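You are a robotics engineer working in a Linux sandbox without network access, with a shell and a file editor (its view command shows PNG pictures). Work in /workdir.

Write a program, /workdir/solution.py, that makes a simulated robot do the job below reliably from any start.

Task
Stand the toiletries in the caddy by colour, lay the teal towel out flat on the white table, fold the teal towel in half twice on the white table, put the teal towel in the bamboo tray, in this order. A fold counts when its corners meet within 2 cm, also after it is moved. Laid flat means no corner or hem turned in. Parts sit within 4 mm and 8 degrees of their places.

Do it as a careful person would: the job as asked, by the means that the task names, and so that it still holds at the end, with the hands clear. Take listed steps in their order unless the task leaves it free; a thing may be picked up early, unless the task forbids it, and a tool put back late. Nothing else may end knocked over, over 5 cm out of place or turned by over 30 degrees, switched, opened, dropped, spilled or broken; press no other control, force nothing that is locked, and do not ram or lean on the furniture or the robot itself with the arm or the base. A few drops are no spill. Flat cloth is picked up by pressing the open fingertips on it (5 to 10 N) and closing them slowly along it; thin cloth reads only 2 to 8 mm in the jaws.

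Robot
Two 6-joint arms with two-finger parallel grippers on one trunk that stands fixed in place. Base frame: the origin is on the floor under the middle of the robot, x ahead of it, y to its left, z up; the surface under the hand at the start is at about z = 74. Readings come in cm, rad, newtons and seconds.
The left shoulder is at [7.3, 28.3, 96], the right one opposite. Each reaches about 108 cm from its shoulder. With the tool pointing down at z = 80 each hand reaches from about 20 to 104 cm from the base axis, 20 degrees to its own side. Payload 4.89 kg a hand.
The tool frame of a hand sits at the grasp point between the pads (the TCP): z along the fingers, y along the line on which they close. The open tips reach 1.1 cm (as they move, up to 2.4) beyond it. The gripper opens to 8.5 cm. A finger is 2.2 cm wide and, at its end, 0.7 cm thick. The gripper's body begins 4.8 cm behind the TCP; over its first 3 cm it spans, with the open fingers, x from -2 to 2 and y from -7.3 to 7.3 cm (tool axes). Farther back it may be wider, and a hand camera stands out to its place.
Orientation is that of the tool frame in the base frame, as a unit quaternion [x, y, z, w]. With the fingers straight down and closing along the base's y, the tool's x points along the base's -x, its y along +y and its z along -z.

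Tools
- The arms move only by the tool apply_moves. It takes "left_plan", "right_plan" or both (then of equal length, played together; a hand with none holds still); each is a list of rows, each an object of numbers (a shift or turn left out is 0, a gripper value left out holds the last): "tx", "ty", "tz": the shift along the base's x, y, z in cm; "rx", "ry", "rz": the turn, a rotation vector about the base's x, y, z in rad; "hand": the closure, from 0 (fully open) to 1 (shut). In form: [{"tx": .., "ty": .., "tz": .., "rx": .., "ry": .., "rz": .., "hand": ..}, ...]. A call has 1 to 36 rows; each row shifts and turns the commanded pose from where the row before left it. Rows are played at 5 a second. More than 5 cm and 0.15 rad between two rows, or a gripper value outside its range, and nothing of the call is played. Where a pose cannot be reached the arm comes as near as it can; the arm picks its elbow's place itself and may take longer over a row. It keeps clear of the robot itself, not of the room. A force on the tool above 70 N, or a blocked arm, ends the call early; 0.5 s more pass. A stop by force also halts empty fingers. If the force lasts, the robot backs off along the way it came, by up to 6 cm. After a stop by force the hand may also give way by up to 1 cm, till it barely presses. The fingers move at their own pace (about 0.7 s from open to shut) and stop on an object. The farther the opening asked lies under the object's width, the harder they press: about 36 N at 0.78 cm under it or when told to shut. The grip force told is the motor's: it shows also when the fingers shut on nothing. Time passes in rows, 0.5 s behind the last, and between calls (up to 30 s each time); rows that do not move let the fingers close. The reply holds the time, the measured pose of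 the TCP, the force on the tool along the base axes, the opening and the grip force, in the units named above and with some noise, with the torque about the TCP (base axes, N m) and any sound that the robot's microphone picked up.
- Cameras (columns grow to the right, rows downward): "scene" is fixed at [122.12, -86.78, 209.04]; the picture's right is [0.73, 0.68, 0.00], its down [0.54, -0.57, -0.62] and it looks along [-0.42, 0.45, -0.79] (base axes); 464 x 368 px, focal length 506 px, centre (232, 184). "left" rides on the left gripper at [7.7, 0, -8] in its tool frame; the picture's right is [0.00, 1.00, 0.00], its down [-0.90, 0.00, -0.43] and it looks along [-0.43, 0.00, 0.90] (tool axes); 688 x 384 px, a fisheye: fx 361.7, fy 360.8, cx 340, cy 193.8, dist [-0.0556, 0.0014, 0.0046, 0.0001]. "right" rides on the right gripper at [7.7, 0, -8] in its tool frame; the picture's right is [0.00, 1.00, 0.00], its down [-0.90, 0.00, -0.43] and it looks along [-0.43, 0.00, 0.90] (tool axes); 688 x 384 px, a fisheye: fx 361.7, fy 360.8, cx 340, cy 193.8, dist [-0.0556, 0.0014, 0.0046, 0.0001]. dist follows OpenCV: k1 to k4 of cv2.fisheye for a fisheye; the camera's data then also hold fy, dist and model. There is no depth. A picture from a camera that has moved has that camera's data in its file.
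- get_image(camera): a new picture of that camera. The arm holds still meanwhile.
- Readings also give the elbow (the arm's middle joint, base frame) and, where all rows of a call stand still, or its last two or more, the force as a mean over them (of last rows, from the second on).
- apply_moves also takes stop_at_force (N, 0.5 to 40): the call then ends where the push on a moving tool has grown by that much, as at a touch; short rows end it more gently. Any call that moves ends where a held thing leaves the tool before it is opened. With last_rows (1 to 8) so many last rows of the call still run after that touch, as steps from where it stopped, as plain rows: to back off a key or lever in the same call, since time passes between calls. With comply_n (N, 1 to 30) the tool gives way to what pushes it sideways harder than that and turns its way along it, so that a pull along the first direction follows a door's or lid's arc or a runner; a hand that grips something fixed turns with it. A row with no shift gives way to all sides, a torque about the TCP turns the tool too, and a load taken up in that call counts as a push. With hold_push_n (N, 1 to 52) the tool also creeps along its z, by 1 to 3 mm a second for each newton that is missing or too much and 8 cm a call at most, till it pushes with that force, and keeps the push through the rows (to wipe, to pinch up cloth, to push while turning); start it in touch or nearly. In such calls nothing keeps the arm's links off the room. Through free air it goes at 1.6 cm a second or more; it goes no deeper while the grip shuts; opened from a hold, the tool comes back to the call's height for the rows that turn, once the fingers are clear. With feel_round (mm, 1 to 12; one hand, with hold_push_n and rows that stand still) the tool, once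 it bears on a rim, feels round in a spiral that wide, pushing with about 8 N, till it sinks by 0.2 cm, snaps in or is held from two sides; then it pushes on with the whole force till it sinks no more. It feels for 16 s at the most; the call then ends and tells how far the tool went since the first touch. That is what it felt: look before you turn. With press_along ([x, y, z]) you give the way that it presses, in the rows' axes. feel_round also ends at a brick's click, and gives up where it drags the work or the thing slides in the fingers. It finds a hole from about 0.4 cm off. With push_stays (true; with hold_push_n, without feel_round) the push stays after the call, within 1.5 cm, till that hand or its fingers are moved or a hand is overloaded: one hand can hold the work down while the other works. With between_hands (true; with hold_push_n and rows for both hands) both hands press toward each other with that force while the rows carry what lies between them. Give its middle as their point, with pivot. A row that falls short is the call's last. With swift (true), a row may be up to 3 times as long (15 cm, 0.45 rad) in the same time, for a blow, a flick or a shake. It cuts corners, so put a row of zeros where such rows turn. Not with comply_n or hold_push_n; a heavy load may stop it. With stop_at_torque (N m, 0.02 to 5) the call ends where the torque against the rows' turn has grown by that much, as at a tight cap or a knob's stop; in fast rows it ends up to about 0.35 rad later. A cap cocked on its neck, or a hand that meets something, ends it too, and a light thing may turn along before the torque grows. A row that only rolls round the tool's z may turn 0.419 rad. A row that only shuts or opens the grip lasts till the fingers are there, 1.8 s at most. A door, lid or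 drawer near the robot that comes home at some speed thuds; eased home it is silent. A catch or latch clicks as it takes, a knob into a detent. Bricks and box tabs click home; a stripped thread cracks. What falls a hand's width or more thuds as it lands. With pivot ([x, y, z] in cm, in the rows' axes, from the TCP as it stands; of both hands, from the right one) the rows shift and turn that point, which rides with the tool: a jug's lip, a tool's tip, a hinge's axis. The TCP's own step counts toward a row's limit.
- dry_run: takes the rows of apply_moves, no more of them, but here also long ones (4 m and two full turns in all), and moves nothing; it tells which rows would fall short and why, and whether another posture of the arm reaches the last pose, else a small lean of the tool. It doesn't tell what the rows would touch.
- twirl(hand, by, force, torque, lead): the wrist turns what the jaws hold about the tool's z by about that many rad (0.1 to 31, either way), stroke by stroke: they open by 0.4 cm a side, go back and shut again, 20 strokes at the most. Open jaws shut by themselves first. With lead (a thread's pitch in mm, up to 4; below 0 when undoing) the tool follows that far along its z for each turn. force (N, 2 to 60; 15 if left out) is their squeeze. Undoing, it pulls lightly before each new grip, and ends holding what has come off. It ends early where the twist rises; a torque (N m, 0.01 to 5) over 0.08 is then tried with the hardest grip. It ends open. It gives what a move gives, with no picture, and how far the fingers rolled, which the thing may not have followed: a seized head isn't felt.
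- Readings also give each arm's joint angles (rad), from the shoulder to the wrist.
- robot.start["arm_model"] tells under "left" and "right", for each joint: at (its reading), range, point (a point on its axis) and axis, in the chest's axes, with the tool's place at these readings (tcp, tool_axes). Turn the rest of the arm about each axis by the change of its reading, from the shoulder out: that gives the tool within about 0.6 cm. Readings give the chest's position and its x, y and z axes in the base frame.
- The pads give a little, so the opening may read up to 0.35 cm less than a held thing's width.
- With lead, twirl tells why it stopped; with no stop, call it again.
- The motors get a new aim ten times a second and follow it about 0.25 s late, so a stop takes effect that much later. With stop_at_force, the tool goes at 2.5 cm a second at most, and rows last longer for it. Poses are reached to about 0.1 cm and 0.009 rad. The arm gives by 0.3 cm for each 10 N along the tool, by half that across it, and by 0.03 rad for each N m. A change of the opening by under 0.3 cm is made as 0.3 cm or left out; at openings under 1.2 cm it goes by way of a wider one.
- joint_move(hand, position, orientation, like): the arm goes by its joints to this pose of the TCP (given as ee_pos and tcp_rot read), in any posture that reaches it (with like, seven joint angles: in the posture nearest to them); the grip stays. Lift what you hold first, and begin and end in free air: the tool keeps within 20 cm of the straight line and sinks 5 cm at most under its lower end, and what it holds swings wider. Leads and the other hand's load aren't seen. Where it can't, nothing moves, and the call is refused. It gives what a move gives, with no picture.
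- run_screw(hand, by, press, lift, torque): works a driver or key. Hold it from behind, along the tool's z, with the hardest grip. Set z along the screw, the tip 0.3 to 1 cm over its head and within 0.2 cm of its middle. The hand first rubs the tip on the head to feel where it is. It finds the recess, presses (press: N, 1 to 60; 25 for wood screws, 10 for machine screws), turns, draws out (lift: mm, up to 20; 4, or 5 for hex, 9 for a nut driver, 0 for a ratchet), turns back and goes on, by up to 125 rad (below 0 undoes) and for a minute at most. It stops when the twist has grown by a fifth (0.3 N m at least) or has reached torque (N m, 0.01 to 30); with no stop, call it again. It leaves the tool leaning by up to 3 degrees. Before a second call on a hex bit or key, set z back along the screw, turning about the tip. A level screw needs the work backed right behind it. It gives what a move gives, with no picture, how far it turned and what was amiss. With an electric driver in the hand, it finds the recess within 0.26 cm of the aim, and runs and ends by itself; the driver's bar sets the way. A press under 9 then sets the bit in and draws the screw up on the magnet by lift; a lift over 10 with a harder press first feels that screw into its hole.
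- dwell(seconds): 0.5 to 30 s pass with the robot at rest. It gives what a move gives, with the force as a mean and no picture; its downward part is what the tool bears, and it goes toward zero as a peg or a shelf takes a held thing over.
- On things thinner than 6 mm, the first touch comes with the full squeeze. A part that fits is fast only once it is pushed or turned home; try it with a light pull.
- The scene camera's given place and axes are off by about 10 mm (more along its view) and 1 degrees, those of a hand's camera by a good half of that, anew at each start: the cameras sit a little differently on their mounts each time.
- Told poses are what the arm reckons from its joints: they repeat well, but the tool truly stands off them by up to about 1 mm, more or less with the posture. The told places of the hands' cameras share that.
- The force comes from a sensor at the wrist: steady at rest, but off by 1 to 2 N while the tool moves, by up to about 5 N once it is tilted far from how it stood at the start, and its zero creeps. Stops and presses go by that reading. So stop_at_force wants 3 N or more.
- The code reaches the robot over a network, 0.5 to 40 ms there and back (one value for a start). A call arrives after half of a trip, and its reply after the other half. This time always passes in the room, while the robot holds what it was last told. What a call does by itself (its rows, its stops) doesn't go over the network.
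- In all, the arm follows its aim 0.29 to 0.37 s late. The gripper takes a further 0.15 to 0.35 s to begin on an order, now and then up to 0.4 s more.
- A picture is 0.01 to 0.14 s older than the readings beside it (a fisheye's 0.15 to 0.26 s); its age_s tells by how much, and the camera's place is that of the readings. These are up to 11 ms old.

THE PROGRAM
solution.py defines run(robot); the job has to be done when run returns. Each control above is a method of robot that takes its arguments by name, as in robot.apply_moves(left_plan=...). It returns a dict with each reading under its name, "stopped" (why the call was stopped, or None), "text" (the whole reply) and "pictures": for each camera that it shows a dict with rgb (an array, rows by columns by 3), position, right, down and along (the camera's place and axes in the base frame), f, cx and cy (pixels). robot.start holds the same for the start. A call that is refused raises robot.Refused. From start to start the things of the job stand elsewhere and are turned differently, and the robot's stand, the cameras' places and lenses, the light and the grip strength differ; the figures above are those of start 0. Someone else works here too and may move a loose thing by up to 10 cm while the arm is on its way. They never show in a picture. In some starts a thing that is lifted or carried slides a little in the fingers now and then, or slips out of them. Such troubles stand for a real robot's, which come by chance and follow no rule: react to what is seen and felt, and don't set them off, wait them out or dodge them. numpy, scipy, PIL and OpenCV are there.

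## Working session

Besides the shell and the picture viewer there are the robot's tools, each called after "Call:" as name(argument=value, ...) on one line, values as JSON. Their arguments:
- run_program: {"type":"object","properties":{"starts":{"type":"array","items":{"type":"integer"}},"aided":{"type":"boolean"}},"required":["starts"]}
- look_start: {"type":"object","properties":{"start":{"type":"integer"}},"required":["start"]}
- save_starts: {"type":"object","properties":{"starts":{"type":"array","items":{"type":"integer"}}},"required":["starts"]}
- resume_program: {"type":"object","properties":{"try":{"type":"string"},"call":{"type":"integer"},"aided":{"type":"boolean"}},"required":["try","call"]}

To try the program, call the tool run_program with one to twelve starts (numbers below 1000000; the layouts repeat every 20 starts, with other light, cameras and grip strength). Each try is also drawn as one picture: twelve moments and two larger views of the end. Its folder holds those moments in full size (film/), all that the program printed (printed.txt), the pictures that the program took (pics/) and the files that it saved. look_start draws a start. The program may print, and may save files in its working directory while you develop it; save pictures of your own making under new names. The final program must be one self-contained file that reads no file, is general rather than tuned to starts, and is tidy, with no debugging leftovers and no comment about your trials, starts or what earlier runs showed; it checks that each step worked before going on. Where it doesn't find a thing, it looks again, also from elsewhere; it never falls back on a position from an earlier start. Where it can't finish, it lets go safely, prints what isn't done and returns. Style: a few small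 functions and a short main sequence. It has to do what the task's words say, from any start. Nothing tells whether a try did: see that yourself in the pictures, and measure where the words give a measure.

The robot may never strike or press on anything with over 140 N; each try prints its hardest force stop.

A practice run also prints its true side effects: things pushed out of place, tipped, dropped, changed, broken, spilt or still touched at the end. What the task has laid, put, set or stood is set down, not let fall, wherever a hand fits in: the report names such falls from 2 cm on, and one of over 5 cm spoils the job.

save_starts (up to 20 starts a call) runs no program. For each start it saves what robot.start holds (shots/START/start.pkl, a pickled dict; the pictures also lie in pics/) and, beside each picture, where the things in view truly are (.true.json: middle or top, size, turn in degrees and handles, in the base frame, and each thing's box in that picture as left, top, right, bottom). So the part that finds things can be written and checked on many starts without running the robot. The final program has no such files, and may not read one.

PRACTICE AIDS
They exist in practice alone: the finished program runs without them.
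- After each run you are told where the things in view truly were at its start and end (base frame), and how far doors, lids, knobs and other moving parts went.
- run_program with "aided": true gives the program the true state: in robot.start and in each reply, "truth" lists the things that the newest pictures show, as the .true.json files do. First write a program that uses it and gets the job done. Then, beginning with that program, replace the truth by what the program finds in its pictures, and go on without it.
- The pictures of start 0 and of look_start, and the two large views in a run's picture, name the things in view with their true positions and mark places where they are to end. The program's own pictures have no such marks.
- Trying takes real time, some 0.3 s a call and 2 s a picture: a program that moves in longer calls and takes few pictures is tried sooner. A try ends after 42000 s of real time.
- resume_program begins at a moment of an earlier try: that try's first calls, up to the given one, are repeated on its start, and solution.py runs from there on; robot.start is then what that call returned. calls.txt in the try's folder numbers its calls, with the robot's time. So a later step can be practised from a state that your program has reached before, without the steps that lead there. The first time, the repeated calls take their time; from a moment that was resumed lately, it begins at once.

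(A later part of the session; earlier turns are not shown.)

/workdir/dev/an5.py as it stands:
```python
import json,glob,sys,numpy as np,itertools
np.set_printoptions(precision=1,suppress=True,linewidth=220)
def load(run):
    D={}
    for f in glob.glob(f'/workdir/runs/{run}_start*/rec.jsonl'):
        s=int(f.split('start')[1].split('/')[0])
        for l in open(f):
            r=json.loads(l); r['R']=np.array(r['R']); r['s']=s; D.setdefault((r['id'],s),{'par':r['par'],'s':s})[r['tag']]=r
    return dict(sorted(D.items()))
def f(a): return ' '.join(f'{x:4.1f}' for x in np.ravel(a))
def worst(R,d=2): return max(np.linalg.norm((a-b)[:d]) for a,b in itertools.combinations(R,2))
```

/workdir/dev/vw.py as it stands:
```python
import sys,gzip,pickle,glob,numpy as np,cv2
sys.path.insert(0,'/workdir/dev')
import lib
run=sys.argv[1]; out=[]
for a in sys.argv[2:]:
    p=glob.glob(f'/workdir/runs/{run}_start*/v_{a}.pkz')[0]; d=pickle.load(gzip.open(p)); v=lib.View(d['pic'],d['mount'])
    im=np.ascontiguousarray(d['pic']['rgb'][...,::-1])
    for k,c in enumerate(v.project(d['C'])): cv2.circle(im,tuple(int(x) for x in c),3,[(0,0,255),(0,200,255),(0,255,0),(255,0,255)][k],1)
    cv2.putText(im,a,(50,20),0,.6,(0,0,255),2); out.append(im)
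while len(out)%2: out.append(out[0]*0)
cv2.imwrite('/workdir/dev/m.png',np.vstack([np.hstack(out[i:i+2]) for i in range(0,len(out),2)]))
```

View /workdir/dev/m.png

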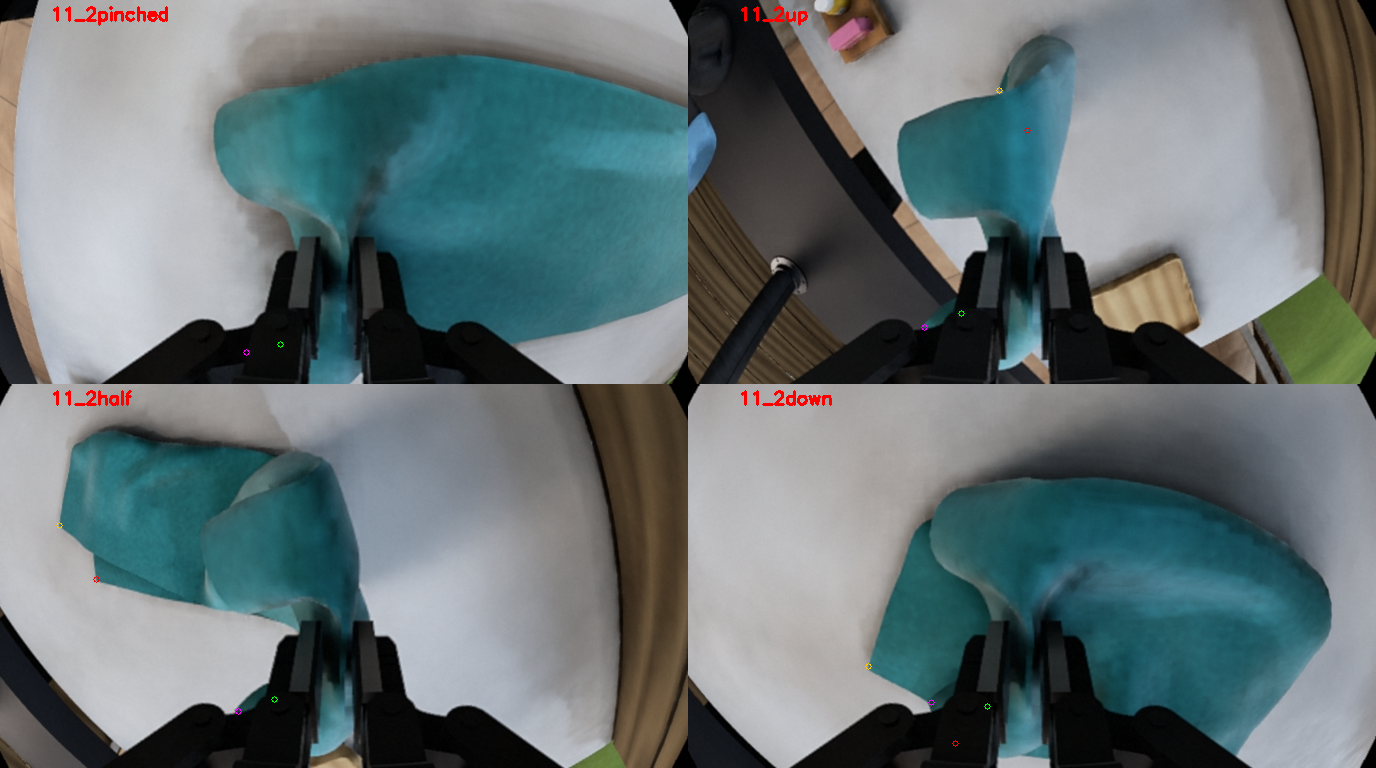

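```bash
cd /workdir; python - <<'E'
import sys; sys.path.insert(0,'dev')
from an5 import *
D=load('015')
def g(a): return ' '.join(f'{x:.1f}' for x in np.ravel(a))
L=[]
for (i,s),d in D.items():
    P=d['par'];Q=P['Q3']
    if '3done' in d:
        b=d['3before']; B=b['R']; p=d['3pinched']
        L.append((Q['d'],b['roll'],Q['gap'],b['style'],Q['release'][:3],P['kind'],i,'st',g(p['stack']),'w',g(p['w']),'g',g(p['g']),'P',g((p['R']-B)[1:,0]),'in',g((d['3in']['R']-B)[1:,0]),'end',g((d['3done']['R']-B)[1:,0])+'|'+g((d['3done']['R']-B)[1:,1]),'=',g(d['3done']['R'][1:,0]),'top',d['3done']['top']))
for l in sorted(L): print(*l)
E
```

```text
2.2 0.35 0 drag pla BX 47 st 1.2 w 0.5 g 35.6 P -0.0 -0.1 -0.2 in -0.2 -0.4 -1.7 end -0.3 -0.4 -1.8|0.3 0.3 0.1 = 2.1 2.5 -1.0 top 78.0
2.2 0.35 0 hang rev BYh 31 st 1.2 w 0.5 g 27.4 P 0.1 0.1 0.1 in -2.1 4.8 0.2 end -2.1 4.7 0.2|-16.6 -15.1 -2.3 = 0.8 4.6 -1.4 top 79.7
2.2 0.35 0 hang rev FX 41 st 1.2 w 0.7 g 14.6 P 0.0 0.0 0.1 in 0.7 9.0 9.7 end 0.7 9.1 9.8|4.5 3.5 6.7 = 2.2 0.9 4.5 top 81.7
2.2 0.8 0 hang pla BYc 1 st 1.2 w 0.7 g 14.3 P -0.1 -0.2 -0.1 in -9.5 0.8 -5.8 end -9.5 0.6 -5.7|1.0 -5.0 -0.6 = -3.9 7.5 0.1 top 80.2
2.2 0.8 1.25 drag rev FX 2 st 1.0 w 1.2 g 0.3 P 0.1 0.2 0.1 in -0.5 -0.4 -0.2 end -0.5 -0.4 -0.2|-1.0 0.4 -0.2 = 3.4 -1.9 -0.2 top 78.5
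2.2 0.8 1.25 hang pla FY 11 st 1.4 w 1.1 g 0.9 P -0.1 -0.0 -0.1 in -1.0 1.0 0.8 end -1.0 1.0 0.8|-6.0 -2.1 -3.8 = 4.0 -0.3 1.7 top 79.3
2.2 0.8 1.25 hang pla FY 32 st 1.3 w 1.2 g 1.5 P 0.0 0.0 -0.2 in 2.7 3.5 1.7 end 2.7 3.5 1.7|4.0 0.6 2.1 = 5.9 2.4 3.0 top 78.4
2.2 0.8 1.25 hang rev BYc 29 st 1.4 w 1.2 g 0.4 P 0.0 0.1 -0.2 in -0.8 -0.5 1.4 end -0.8 -0.5 1.4|-2.9 -3.0 -3.0 = 3.5 3.7 5.0 top 77.8
2.2 0.8 1.25 hang rev FY 35 st 1.3 w 1.2 g 4.6 P 0.0 0.1 0.1 in -20.8 -5.7 -4.0 end -20.8 -5.7 -4.0|-7.1 -14.1 -4.5 = -19.0 -11.9 -6.5 top 82.3
3.2 0.35 0 drag pla FY 60 st 1.2 w 0.8 g 24.7 P 0.1 0.1 0.1 in -0.4 -0.4 0.8 end -0.4 -0.4 0.8|-1.1 -0.6 -1.5 = 1.8 -5.4 -0.8 top 78.6
3.2 0.35 0 hang pla BYh 3 st 1.2 w 1.1 g 23.4 P -0.1 -0.1 -0.0 in -0.2 -0.3 -1.3 end -0.2 -0.3 -1.2|0.7 0.9 0.6 = 2.3 3.1 1.1 top 78.9
3.2 0.35 0 hang rev BYc 8 st 1.4 w 0.8 g 19.4 P 0.3 -0.1 0.1 in 2.2 0.8 0.3 end 2.2 0.9 0.5|2.1 -2.2 -2.7 = 4.8 2.4 1.3 top 78.8
3.2 0.35 1.25 drag rev FX 16 st 1.2 w 1.2 g 9.0 P 0.1 0.1 -0.3 in -0.2 -0.5 -1.0 end -0.2 -0.4 -1.1|0.6 -0.1 0.5 = 3.0 -4.0 -0.7 top 78.2
3.2 0.35 1.25 hang pla BYh 66 st 1.5 w 1.3 g 2.3 P 0.0 0.0 -0.1 in -0.2 0.8 -0.8 end -0.2 0.8 -0.8|4.6 2.3 -0.2 = 4.5 2.8 -0.5 top 78.3
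3.2 0.8 0 hang rev FX 27 st 1.2 w 1.0 g 23.2 P 0.1 0.0 0.1 in 0.2 0.2 -3.6 end -0.3 0.1 -3.6|-0.0 5.9 6.6 = 3.0 -1.8 -4.1 top 78.8
3.2 0.8 1.25 drag pla BX 54 st 1.2 w 1.3 g 2.6 P -0.1 -0.1 -0.1 in -0.8 -1.2 -2.0 end -0.8 -1.2 -1.9|-0.3 -0.4 -0.2 = 0.6 1.0 -1.2 top 77.9
3.2 0.8 1.25 hang pla BX 19 st 1.2 w 1.1 g 0.4 P 0.0 -0.1 -0.1 in -0.8 -1.2 -0.7 end -0.8 -1.2 -0.7|-1.4 -1.4 -1.2 = 3.6 3.7 3.0 top 77.9
3.2 0.8 1.25 hang pla BYc 36 st 1.2 w 1.3 g 5.3 P 2.2 0.0 0.0 in 0.2 5.1 5.1 end 0.2 5.1 5.1|-1.6 -2.4 -1.8 = 0.7 5.3 5.1 top 82.4
3.2 0.8 1.25 hang rev FY 21 st 1.2 w 1.2 g 5.9 P 0.0 0.1 -0.2 in -0.6 1.9 0.1 end -0.6 2.0 0.1|-2.9 -1.6 -0.9 = 3.5 -0.5 -1.0 top 79.5
4.5 0.35 0 hang rev BYc 15 st 1.6 w 1.1 g 27.6 P -0.1 -0.1 -0.5 in -1.7 -2.2 -3.6 end -1.7 -2.2 -3.6|-0.6 -1.5 -0.9 = 4.5 5.2 2.0 top 79.1
4.5 0.35 0 hang rev FX 9 st 1.3 w 0.9 g 39.9 P 0.2 0.2 -0.2 in 6.2 11.3 7.5 end 6.2 11.3 7.5|5.6 4.2 4.4 = 9.0 7.1 6.1 top 80.8
4.5 0.35 1.25 hang rev FX 44 st 1.2 w 1.4 g 10.6 P 0.0 0.0 -0.1 in 2.0 7.9 5.0 end 1.6 7.6 4.6|5.1 3.1 3.2 = 4.7 5.1 4.3 top 81.1
4.5 0.6 1.25 hang rev BYh 17 st 1.3 w 1.4 g 5.4 P -0.1 -0.1 -0.1 in 1.7 1.6 0.3 end 1.6 1.6 0.3|-1.4 -1.6 -1.5 = 3.6 4.0 1.8 top 79.7
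4.5 0.8 0 hang rev BX 61 st 1.2 w 1.2 g 25.9 P 0.0 0.0 -0.1 in -1.8 -2.1 -3.7 end -1.8 -2.2 -3.8|0.8 1.5 0.8 = 0.3 0.2 -2.8 top 80.0
4.5 0.8 0 hang rev FY 49 st 2.0 w 1.1 g 26.6 P -0.1 -0.1 -0.4 in -2.8 -3.9 -4.9 end -2.8 -3.9 -4.8|2.8 0.1 0.3 = 2.7 -3.7 -2.8 top 78.7
4.5 0.8 1.25 hang pla FX 30 st 1.2 w 1.5 g 8.4 P 0.2 0.3 0.1 in -1.8 -0.6 -1.9 end -1.7 -0.4 -1.7|-1.3 0.7 3.8 = 1.0 -4.1 -2.4 top 79.5
4.5 0.8 1.25 hang rev BYh 45 st 1.9 w 1.2 g 7.2 P 0.6 1.3 1.9 in 0.8 -5.1 -10.8 end 0.6 -5.3 -11.0|0.9 -22.1 -15.0 = 0.8 -6.0 -8.7 top 79.9
6.5 0.35 0 drag pla FX 20 st 1.2 w 1.3 g 36.4 P 0.1 0.1 0.2 in -1.1 -0.4 -0.3 end -1.1 -0.4 -0.4|3.1 2.0 2.0 = 3.2 -3.2 -0.1 top 78.8
6.5 0.35 0 drag rev BYh 10 st 1.2 w 1.4 g 44.3 P -0.1 -0.1 -0.1 in -0.5 -0.9 -1.1 end -0.6 -1.0 -1.3|-0.2 -0.2 -0.5 = 1.7 1.6 0.7 top 78.6
6.5 0.35 0 hang pla FY 14 st 1.1 w 1.8 g 26.9 P -0.0 0.0 -0.1 in -0.9 8.3 2.5 end -0.9 8.4 2.5|1.9 2.5 2.9 = 1.3 2.2 2.5 top 77.7
6.5 0.35 0 hang pla FY 39 st 1.2 w 1.4 g 20.5 P -0.0 0.0 -0.1 in -0.5 4.2 0.5 end -0.4 4.3 0.7|0.2 0.4 2.3 = 5.7 1.2 0.6 top 80.0
6.5 0.35 0 hang rev BYh 38 st 1.1 w 1.5 g 24.9 P -0.1 -0.1 -0.1 in 0.5 0.4 -0.6 end 0.6 0.4 -0.7|0.3 0.2 0.8 = 2.7 3.2 1.3 top 77.9
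6.5 0.35 0 hang rev FY 53 st 1.4 w 1.6 g 27.5 P 0.0 0.0 0.1 in -0.9 2.8 1.3 end -0.8 3.0 1.5|2.1 1.3 0.6 = 2.0 2.6 2.6 top 78.3
6.5 0.35 1.25 drag rev BX 26 st 1.1 w 1.9 g 19.5 P 0.2 0.2 0.2 in -0.4 -0.9 -1.6 end -0.3 -0.8 -1.6|0.3 0.5 0.6 = 1.6 1.6 -0.6 top 77.7
6.5 0.35 1.25 hang pla FY 7 st 1.1 w 1.4 g 12.3 P 0.2 0.2 0.2 in -1.6 1.5 0.0 end -1.5 1.6 0.1|2.7 2.3 2.5 = 1.2 -0.9 -0.4 top 78.0
6.5 0.8 0 hang pla FX 37 st 1.5 w 1.6 g 19.6 P 0.1 0.1 -0.6 in -0.7 3.2 -0.2 end -0.7 3.3 -0.3|0.2 1.0 0.1 = 1.2 -1.7 -2.8 top 78.6
6.5 0.8 1.25 hang rev FY 46 st 1.2 w 1.5 g 16.9 P 0.1 0.2 0.1 in -1.3 7.2 3.5 end -1.2 7.2 3.5|2.6 1.2 2.7 = -0.0 0.6 -1.0 top 78.3
```

```bash
cd /workdir; python - <<'E'
import sys; sys.path.insert(0,'dev')
from an5 import *
D=load('015')
def g(a): return ' '.join(f'{x:.1f}' for x in np.ravel(a))
for (i,s),d in D.items():
    P=d['par'];Q=P['Q2']
    if P['kind'] in('BX','BYh') and '2done' in d and Q['opening']>5:
        o=[]
        for t in ('2up','2down'):
            r=d[t]; C=np.array(r['C']); u=np.array([np.cos(r['u']),np.sin(r['u'])]); hp=np.mean(r['pose'],0); o+=[t,g((C[:,:2]-hp[:2])@u),'z',g(C[:,2]-(hp[2] if t=='2up' else 74))]
        b,p=[np.array(d[t]['C']) for t in ('2before','2pinched')]; u=np.array([np.cos(d['2before']['u']),np.sin(d['2before']['u']),0])
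        print(i,P['kind'],Q['opening'],Q['gap'],'len',g((b[[3,2]]-b[[0,1]])@u),'mv',g((p-b)@u),*o,d['2done']['top'],d['2done']['box'])
E
python dev/vw.py 015 54_2up 54_2down 26_2pinched 54_3pinched
```

```text
17 BYh 6.5 1.7 len 41.3 41.3 mv 2.7 2.6 -2.8 -2.9 2up -3.0 -1.8 0.1 0.8 z -16.4 -17.6 -17.9 -17.0 2down 15.6 18.0 18.4 17.1 z 0.3 0.3 0.8 1.6 78.2 [22.0, 14.3, 22.0, 14.3]
19 BX 6.5 1.25 len 27.5 27.7 mv 2.7 2.1 -2.2 -2.2 2up -1.6 -0.7 0.9 2.4 z -10.2 -12.5 -12.7 -12.1 2down 8.7 13.0 13.4 12.3 z 0.5 0.7 0.9 1.5 78.1 [21.6, 16.0, 21.6, 16.0]
26 BX 8 1.25 len 27.4 27.8 mv 3.7 3.6 -3.4 -3.4 2up -2.4 -1.5 0.2 1.5 z -10.2 -10.8 -11.0 -10.2 2down 8.8 10.7 11.3 9.8 z 0.4 0.3 0.6 1.4 77.8 [21.0, 15.3, 21.0, 15.3]
38 BYh 8 1.25 len 41.1 41.5 mv 3.2 3.2 -3.1 -3.2 2up -1.1 0.1 1.1 2.0 z -16.9 -17.9 -17.7 -16.8 2down 15.1 17.3 18.0 16.9 z 0.3 0.3 0.9 1.4 77.9 [21.1, 13.3, 21.5, 13.5]
45 BYh 6.5 1.7 len 41.6 41.5 mv 2.8 2.6 -2.7 -2.8 2up 1.1 0.8 2.1 3.4 z -15.5 -19.1 -16.6 -15.3 2down 14.3 14.9 16.3 18.1 z 1.4 0.3 0.4 1.9 83.4 [20.7, 17.5, 20.7, 17.5]
47 BX 6.5 1.25 len 27.4 27.7 mv 3.5 3.4 -3.3 -3.3 2up -2.3 -0.5 -0.0 1.1 z -11.3 -11.9 -11.8 -10.1 2down 9.6 12.1 12.4 10.3 z 0.3 0.3 1.0 1.7 77.4 [22.7, 15.6, 22.7, 15.6]
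54 BX 8 1.25 len 27.8 27.7 mv 3.5 3.3 -3.5 -3.7 2up -2.4 -2.1 -0.4 1.6 z -10.5 -10.8 -11.2 -9.9 2down 9.7 11.0 11.8 10.3 z 0.3 0.3 0.8 1.9 77.4 [21.3, 15.6, 21.3, 15.6]
61 BX 6.5 1.7 len 27.7 27.6 mv 3.3 3.5 -3.0 -3.1 2up -1.6 -1.2 -0.5 0.5 z -11.1 -11.8 -11.5 -10.4 2down 10.1 12.4 12.6 11.1 z 0.3 0.3 0.6 1.1 77.0 [22.1, 15.5, 22.1, 15.5]
66 BYh 8 1.25 len 41.5 41.2 mv 3.5 3.2 -4.1 -4.2 2up -2.0 0.1 0.7 2.6 z -17.0 -19.1 -16.4 -16.0 2down 14.6 19.6 16.8 14.6 z 0.3 0.3 1.2 0.6 78.3 [23.7, 14.5, 23.7, 14.5]
```

View /workdir/dev/m.png

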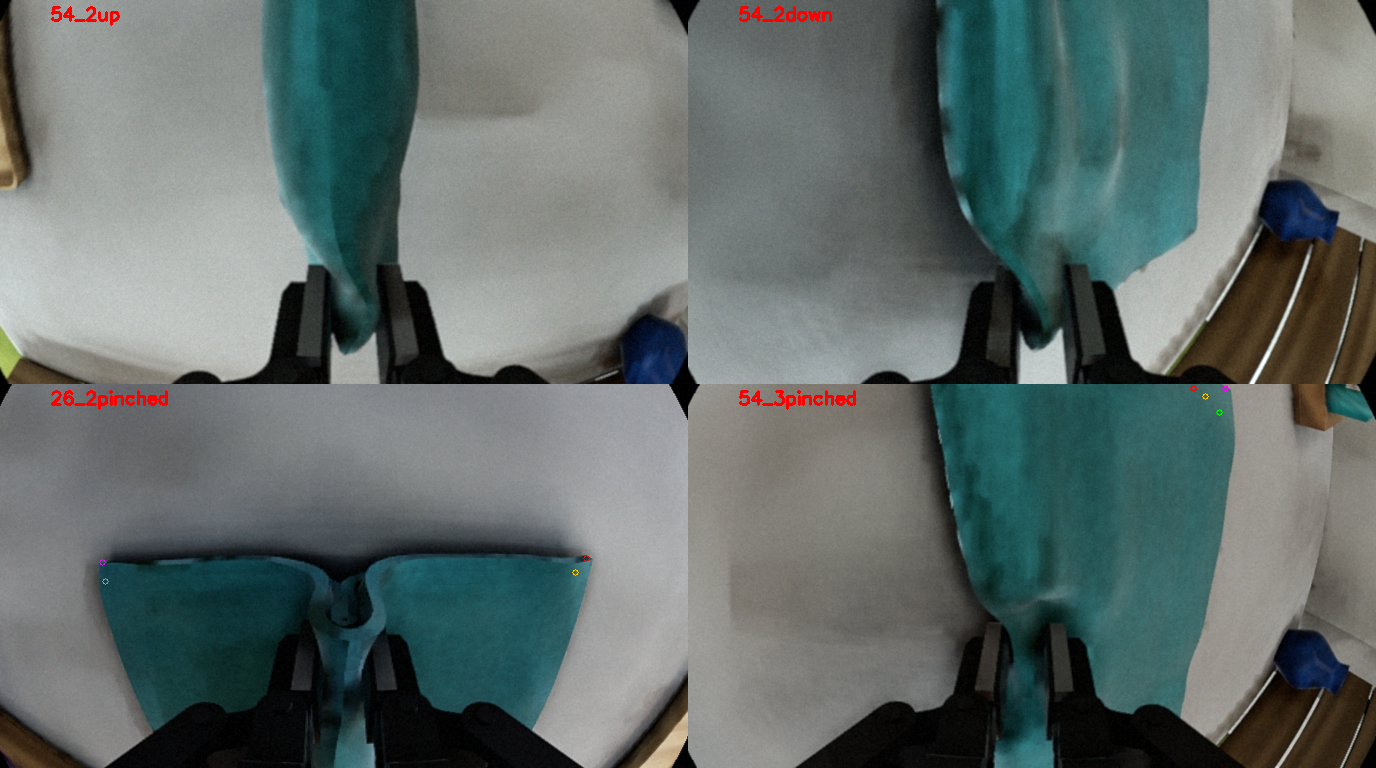

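```bash
cd /workdir; sed -n 6,15p dev/main_x4.py | cut -c1-220; sed -n 83,102p dev/main_x4.py | cut -c1-200; grep -v -E "holds|drift|cloth|plan|SEEN|caddy|both|over|grip|seated|load|away|down -|stretch|gap" runs/012_start3/log.txt | tail -22 | cut -c1-170
```

```text
def rel():
    t = _S['T']['teal towel']; C = towel_truth(); D = np.sort([norm(a - b) for a, b in itertools.combinations(C, 2)])
    return f"meet {D[0]:.1f} {D[1]:.1f} max {D[-1]:.1f}", np.c_[turned(C[:, :2] - C[0, :2], -(_U[0] or 0)), C[:, 2] - 74].round(1).tolist(), t['lies_open'], t['top_z']
def DEBUG(arms, tag, hands):
    if _U[0] is not None:
        other = [h for h in BOTH if h not in hands]
        arms.look(hands[0], 0.5); arms.robot.get_image(camera='scene'); log(tag, *rel())
def tlog(tag, cloth):
    r = cloth.rectangle()
    log(tag, *rel(), round(cloth.area), None if r is None else sides(r))
def cycle(arms, k):
    let_go_at = np.zeros((0, 2)); _U[0] = None
    for tries in range(8):
        cloth = see_towel(arms); tlog('SEEN', cloth); r = cloth.rectangle()
        if r is not None and (np.sort(sides(r)) > np.repeat(TOWEL, 2) - 1.0 - 0.8 * (tries > 3)).all(): break
        let_go_at = spread(arms, cloth, let_go_at, tries)
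    else: return
    for f, (kind, *args) in enumerate(VARIANTS[k]):
        for _ in range(3):
            u = (fold_a if kind == 'a' else fold_b)(arms, cloth, *args)
            cloth = see_towel(arms); tlog(f'FOLD{f + 1} {kind} {args} {u is not False and u is not None}', cloth)
            if u is not False: break
        if u is None or u is False: return
    for tray, style in enumerate(('centre', 'edge')[::1 - 2 * (k % 2)]):
        args = [(7.8, 10), (6, 10), (7, 14)][k % 3]
        for _ in range(2):
            v = carry(arms, cloth, u, style, tray, *args)
            cloth = see_towel(arms); tlog(f'CARRY {style} {tray} {args} {v is not False and v is not None}', cloth)
            if v is not False: break
        u = u if v is None or v is False else v
729/1079    pinch [('right', np.float64(74.0), 0.45), ('left', np.float64(74.3), 0.61)]
734/1095    widths [0.45, 0.51] None
755/1135    pinch [('left', np.float64(74.5), 0.38), ('right', np.float64(74.4), 0.45)]
760/1152    widths [0.35, 0.38] None
781/1185    pinch [('right', np.float64(74.3), 0.38), ('left', np.float64(74.3), 0.38)]
786/1190    mid meet 23.9 24.0 max 36.8 [[0.0, 0.0, 15.4], [-0.3, 27.3, 15.4], [-19.2, 27.7, 0.7], [-19.0, 0.1, 0.9]] 0.58 91.0
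790/1195    down meet 3.5 3.9 max 27.7 [[0.0, 0.0, 1.4], [-0.0, 26.9, 1.4], [-3.8, 27.5, 0.7], [-3.5, 0.1, 0.9]] 0.52 77.2
799/1207 FOLD1 a [np.float64(41.0), 1, 1.5, 4.6, 7] True meet 1.1 1.4 max 27.4 [[0.0, 0.0, 1.9], [0.2, 26.8, 1.8], [-0.5, 27.3, 0.7], [-0.3, -0.1, 0.8]] 0.52 75.9 574 [21
810/1235    pinch [('right', np.float64(74.6), 1.02), ('left', np.float64(74.7), 0.8)]
815/1239    mid meet 1.5 2.0 max 15.4 [[0.0, 0.0, 8.7], [-12.8, 0.6, 1.8], [-13.2, -0.3, 0.7], [0.5, 0.0, 6.8]] 0.28 84.7
819/1242    down meet 1.3 1.5 max 7.3 [[0.0, 0.0, 2.0], [-5.5, 0.2, 1.6], [-5.8, -0.5, 0.6], [1.4, 0.1, 1.6]] 0.25 78.3
828/1260 FOLD2 a [np.float64(27.5), 1, 3.4, 5.4, 8] True meet 0.8 1.4 max 8.8 [[0.0, 0.0, 1.7], [1.2, 0.1, 1.0], [0.9, -0.4, 0.5], [8.6, 0.2, 3.7]] 0.27 79.3 308 None
835/1274    pinch [('right', np.float64(75.1), 1.73)]
840/1278    hangs meet 1.6 3.7 max 11.8 [[0.0, 0.0, 9.2], [1.2, -0.8, 8.4], [2.2, 0.1, 4.9], [7.6, -3.5, 14.7]] 0.16 92.2
846/1287    down meet 1.1 3.5 max 10.1 [[0.0, 0.0, 1.2], [3.2, -1.2, 0.6], [3.4, -0.2, 0.3], [8.6, -3.8, 4.8]] 0.19 82.2
856/1300 CARRY centre 0 (7, 14) True meet 1.5 4.0 max 9.9 [[0.0, 0.0, 0.9], [3.9, 0.4, 0.3], [3.5, 1.8, 0.3], [8.9, -1.8, 4.9]] 0.22 81.7 248 None
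863/1314    pinch [('right', np.float64(75.6), 1.73)]
869/1322    hangs meet 1.9 2.4 max 6.0 [[0.0, 0.0, 5.3], [1.9, 0.3, 5.1], [3.1, 3.2, 3.5], [0.4, -0.3, 7.6]] 0.15 89.7
870/1324    widths [1.54] None
873/1326    down meet 0.8 1.6 max 3.9 [[0.0, 0.0, 1.3], [0.6, 0.2, 0.8], [-0.3, 3.3, 1.3], [1.5, -0.1, 2.1]] 0.19 79.7
890/1347 CARRY edge 1 (7, 14) True meet 0.8 1.5 max 4.2 [[0.0, 0.0, 1.3], [0.5, 0.3, 0.8], [-0.9, 3.6, 0.9], [1.4, 0.2, 2.0]] 0.24 78.4 266 None
890/1347 wall 2966
```

```bash
cd /workdir && ls -la . src dev | head -150 && wc -l src/*.py
```

```text
.:
total 128
drwxr-xr-x   8 agent agent  4096 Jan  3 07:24 .
drwxr-xr-x  22 root  root   4096 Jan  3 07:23 ..
drwxr-xr-x   4 agent agent  4096 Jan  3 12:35 dev
drwxr-xr-x   2 agent agent  4096 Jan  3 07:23 pics
drwxr-xr-x 103 agent agent  4096 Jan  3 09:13 runs
drwxr-xr-x  22 agent agent  4096 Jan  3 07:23 shots
-rw-r--r--   1 agent agent 91806 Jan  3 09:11 solution.py
drwxr-xr-x   2 agent agent  4096 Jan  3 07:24 src
drwxr-xr-x   3 agent agent  4096 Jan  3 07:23 start0

dev:
total 11636
drwxr-xr-x 4 agent agent    4096 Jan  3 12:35 .
drwxr-xr-x 8 agent agent    4096 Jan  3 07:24 ..
-rw-r--r-- 1 agent agent     583 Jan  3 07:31 an5.py
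-rw-r--r-- 1 agent agent    1222 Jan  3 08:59 an6.py
-rw-r--r-- 1 agent agent    1391 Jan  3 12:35 an7.py
-rw-r--r-- 1 agent agent    2007 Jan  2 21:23 base0.py
-rwxr-xr-x 1 agent agent     163 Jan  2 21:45 build.sh
-rw-r--r-- 1 agent agent     293 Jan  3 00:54 caddies.py
-rw-r--r-- 1 agent agent    2690 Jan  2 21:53 cal.pkl
-rw-r--r-- 1 agent agent    1442 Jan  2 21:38 cam.py
-rw-r--r-- 1 agent agent   13452 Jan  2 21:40 core_tmp.py
-rw-r--r-- 1 agent agent     672 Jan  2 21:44 data.py
-rw-r--r-- 1 agent agent    2083 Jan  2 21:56 dbg.py
-rw-r--r-- 1 agent agent    2250 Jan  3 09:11 head.py
-rw-r--r-- 1 agent agent    1165 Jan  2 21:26 kin.py
-rw-r--r-- 1 agent agent   73407 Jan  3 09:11 lib.py
-rw-r--r-- 1 agent agent 1533857 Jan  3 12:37 m.png
-rw-r--r-- 1 agent agent 1085546 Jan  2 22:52 m1.png
-rw-r--r-- 1 agent agent     147 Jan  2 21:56 main_items.py
-rw-r--r-- 1 agent agent    5364 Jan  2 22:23 main_x1.py
-rw-r--r-- 1 agent agent    2972 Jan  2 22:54 main_x2.py
-rw-r--r-- 1 agent agent    5207 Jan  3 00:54 main_x3.py
-rw-r--r-- 1 agent agent    7290 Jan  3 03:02 main_x4.py
-rw-r--r-- 1 agent agent   10216 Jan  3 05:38 main_x5.py
-rw-r--r-- 1 agent agent    9157 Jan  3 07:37 main_x6.py
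-rw-r--r-- 1 agent agent   13773 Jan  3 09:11 main_x7.py
-rw-r--r-- 1 agent agent    1107 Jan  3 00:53 mkres.py
-rw-r--r-- 1 agent agent     859 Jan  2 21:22 mont.py
-rw-r--r-- 1 agent agent    1300 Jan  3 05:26 near.py
-rw-r--r-- 1 agent agent    1252 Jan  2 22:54 res.py
-rw-r--r-- 1 agent agent 2667094 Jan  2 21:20 sc0.png
-rw-r--r-- 1 agent agent 2633602 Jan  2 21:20 sc1.png
-rw-r--r-- 1 agent agent 2747236 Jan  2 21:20 sc2.png
-rw-r--r-- 1 agent agent  899103 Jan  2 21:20 sc3.png
drwxr-xr-x 2 agent agent    4096 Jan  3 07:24 src_011
drwxr-xr-x 2 agent agent    4096 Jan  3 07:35 src_013
-rw-r--r-- 1 agent agent     978 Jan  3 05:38 t_5.py
-rw-r--r-- 1 agent agent     959 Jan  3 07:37 t_6.py
-rw-r--r-- 1 agent agent    1289 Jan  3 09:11 t_7.py
-rw-r--r-- 1 agent agent    1321 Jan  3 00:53 t_c.py
-rw-r--r-- 1 agent agent     789 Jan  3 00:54 t_c2.py
-rw-r--r-- 1 agent agent    1089 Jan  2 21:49 t_cal.py
-rw-r--r-- 1 agent agent    1865 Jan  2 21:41 t_collect.py
-rw-r--r-- 1 agent agent     726 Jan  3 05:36 t_d.py
-rw-r--r-- 1 agent agent     781 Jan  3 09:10 t_e.py
-rw-r--r-- 1 agent agent     859 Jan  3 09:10 t_e2.py
-rw-r--r-- 1 agent agent    2684 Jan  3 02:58 t_f.py
-rw-r--r-- 1 agent agent     955 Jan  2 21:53 t_i.py
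-rw-r--r-- 1 agent agent    1267 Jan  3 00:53 t_l.py
-rw-r--r-- 1 agent agent    1790 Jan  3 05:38 t_m.py
-rw-r--r-- 1 agent agent    1296 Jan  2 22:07 t_o.py
-rw-r--r-- 1 agent agent     897 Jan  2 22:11 t_p.py
-rw-r--r-- 1 agent agent    1048 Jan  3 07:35 t_r.py
-rw-r--r-- 1 agent agent     778 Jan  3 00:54 t_s.py
-rw-r--r-- 1 agent agent     592 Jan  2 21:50 t_w.py
-rw-r--r-- 1 agent agent    2010 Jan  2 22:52 tops.py
-rw-r--r-- 1 agent agent     651 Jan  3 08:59 vw.py
-rw-r--r-- 1 agent agent    3961 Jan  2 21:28 x0.py

src:
total 100
drwxr-xr-x 2 agent agent  4096 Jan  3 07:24 .
drwxr-xr-x 8 agent agent  4096 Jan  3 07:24 ..
-rw-r--r-- 1 agent agent  9276 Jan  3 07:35 a_core.py
-rw-r--r-- 1 agent agent  9188 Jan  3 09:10 b_move.py
-rw-r--r-- 1 agent agent 10160 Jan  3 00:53 c_view.py
-rw-r--r-- 1 agent agent  9752 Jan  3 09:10 d_find.py
-rw-r--r-- 1 agent agent 16940 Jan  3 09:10 e_items.py
-rw-r--r-- 1 agent agent  5765 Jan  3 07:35 f_towel.py
-rw-r--r-- 1 agent agent 12326 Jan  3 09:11 g_cloth.py
  198 src/a_core.py
  168 src/b_move.py
  199 src/c_view.py
  186 src/d_find.py
  337 src/e_items.py
  107 src/f_towel.py
  219 src/g_cloth.py
 1414 total
```

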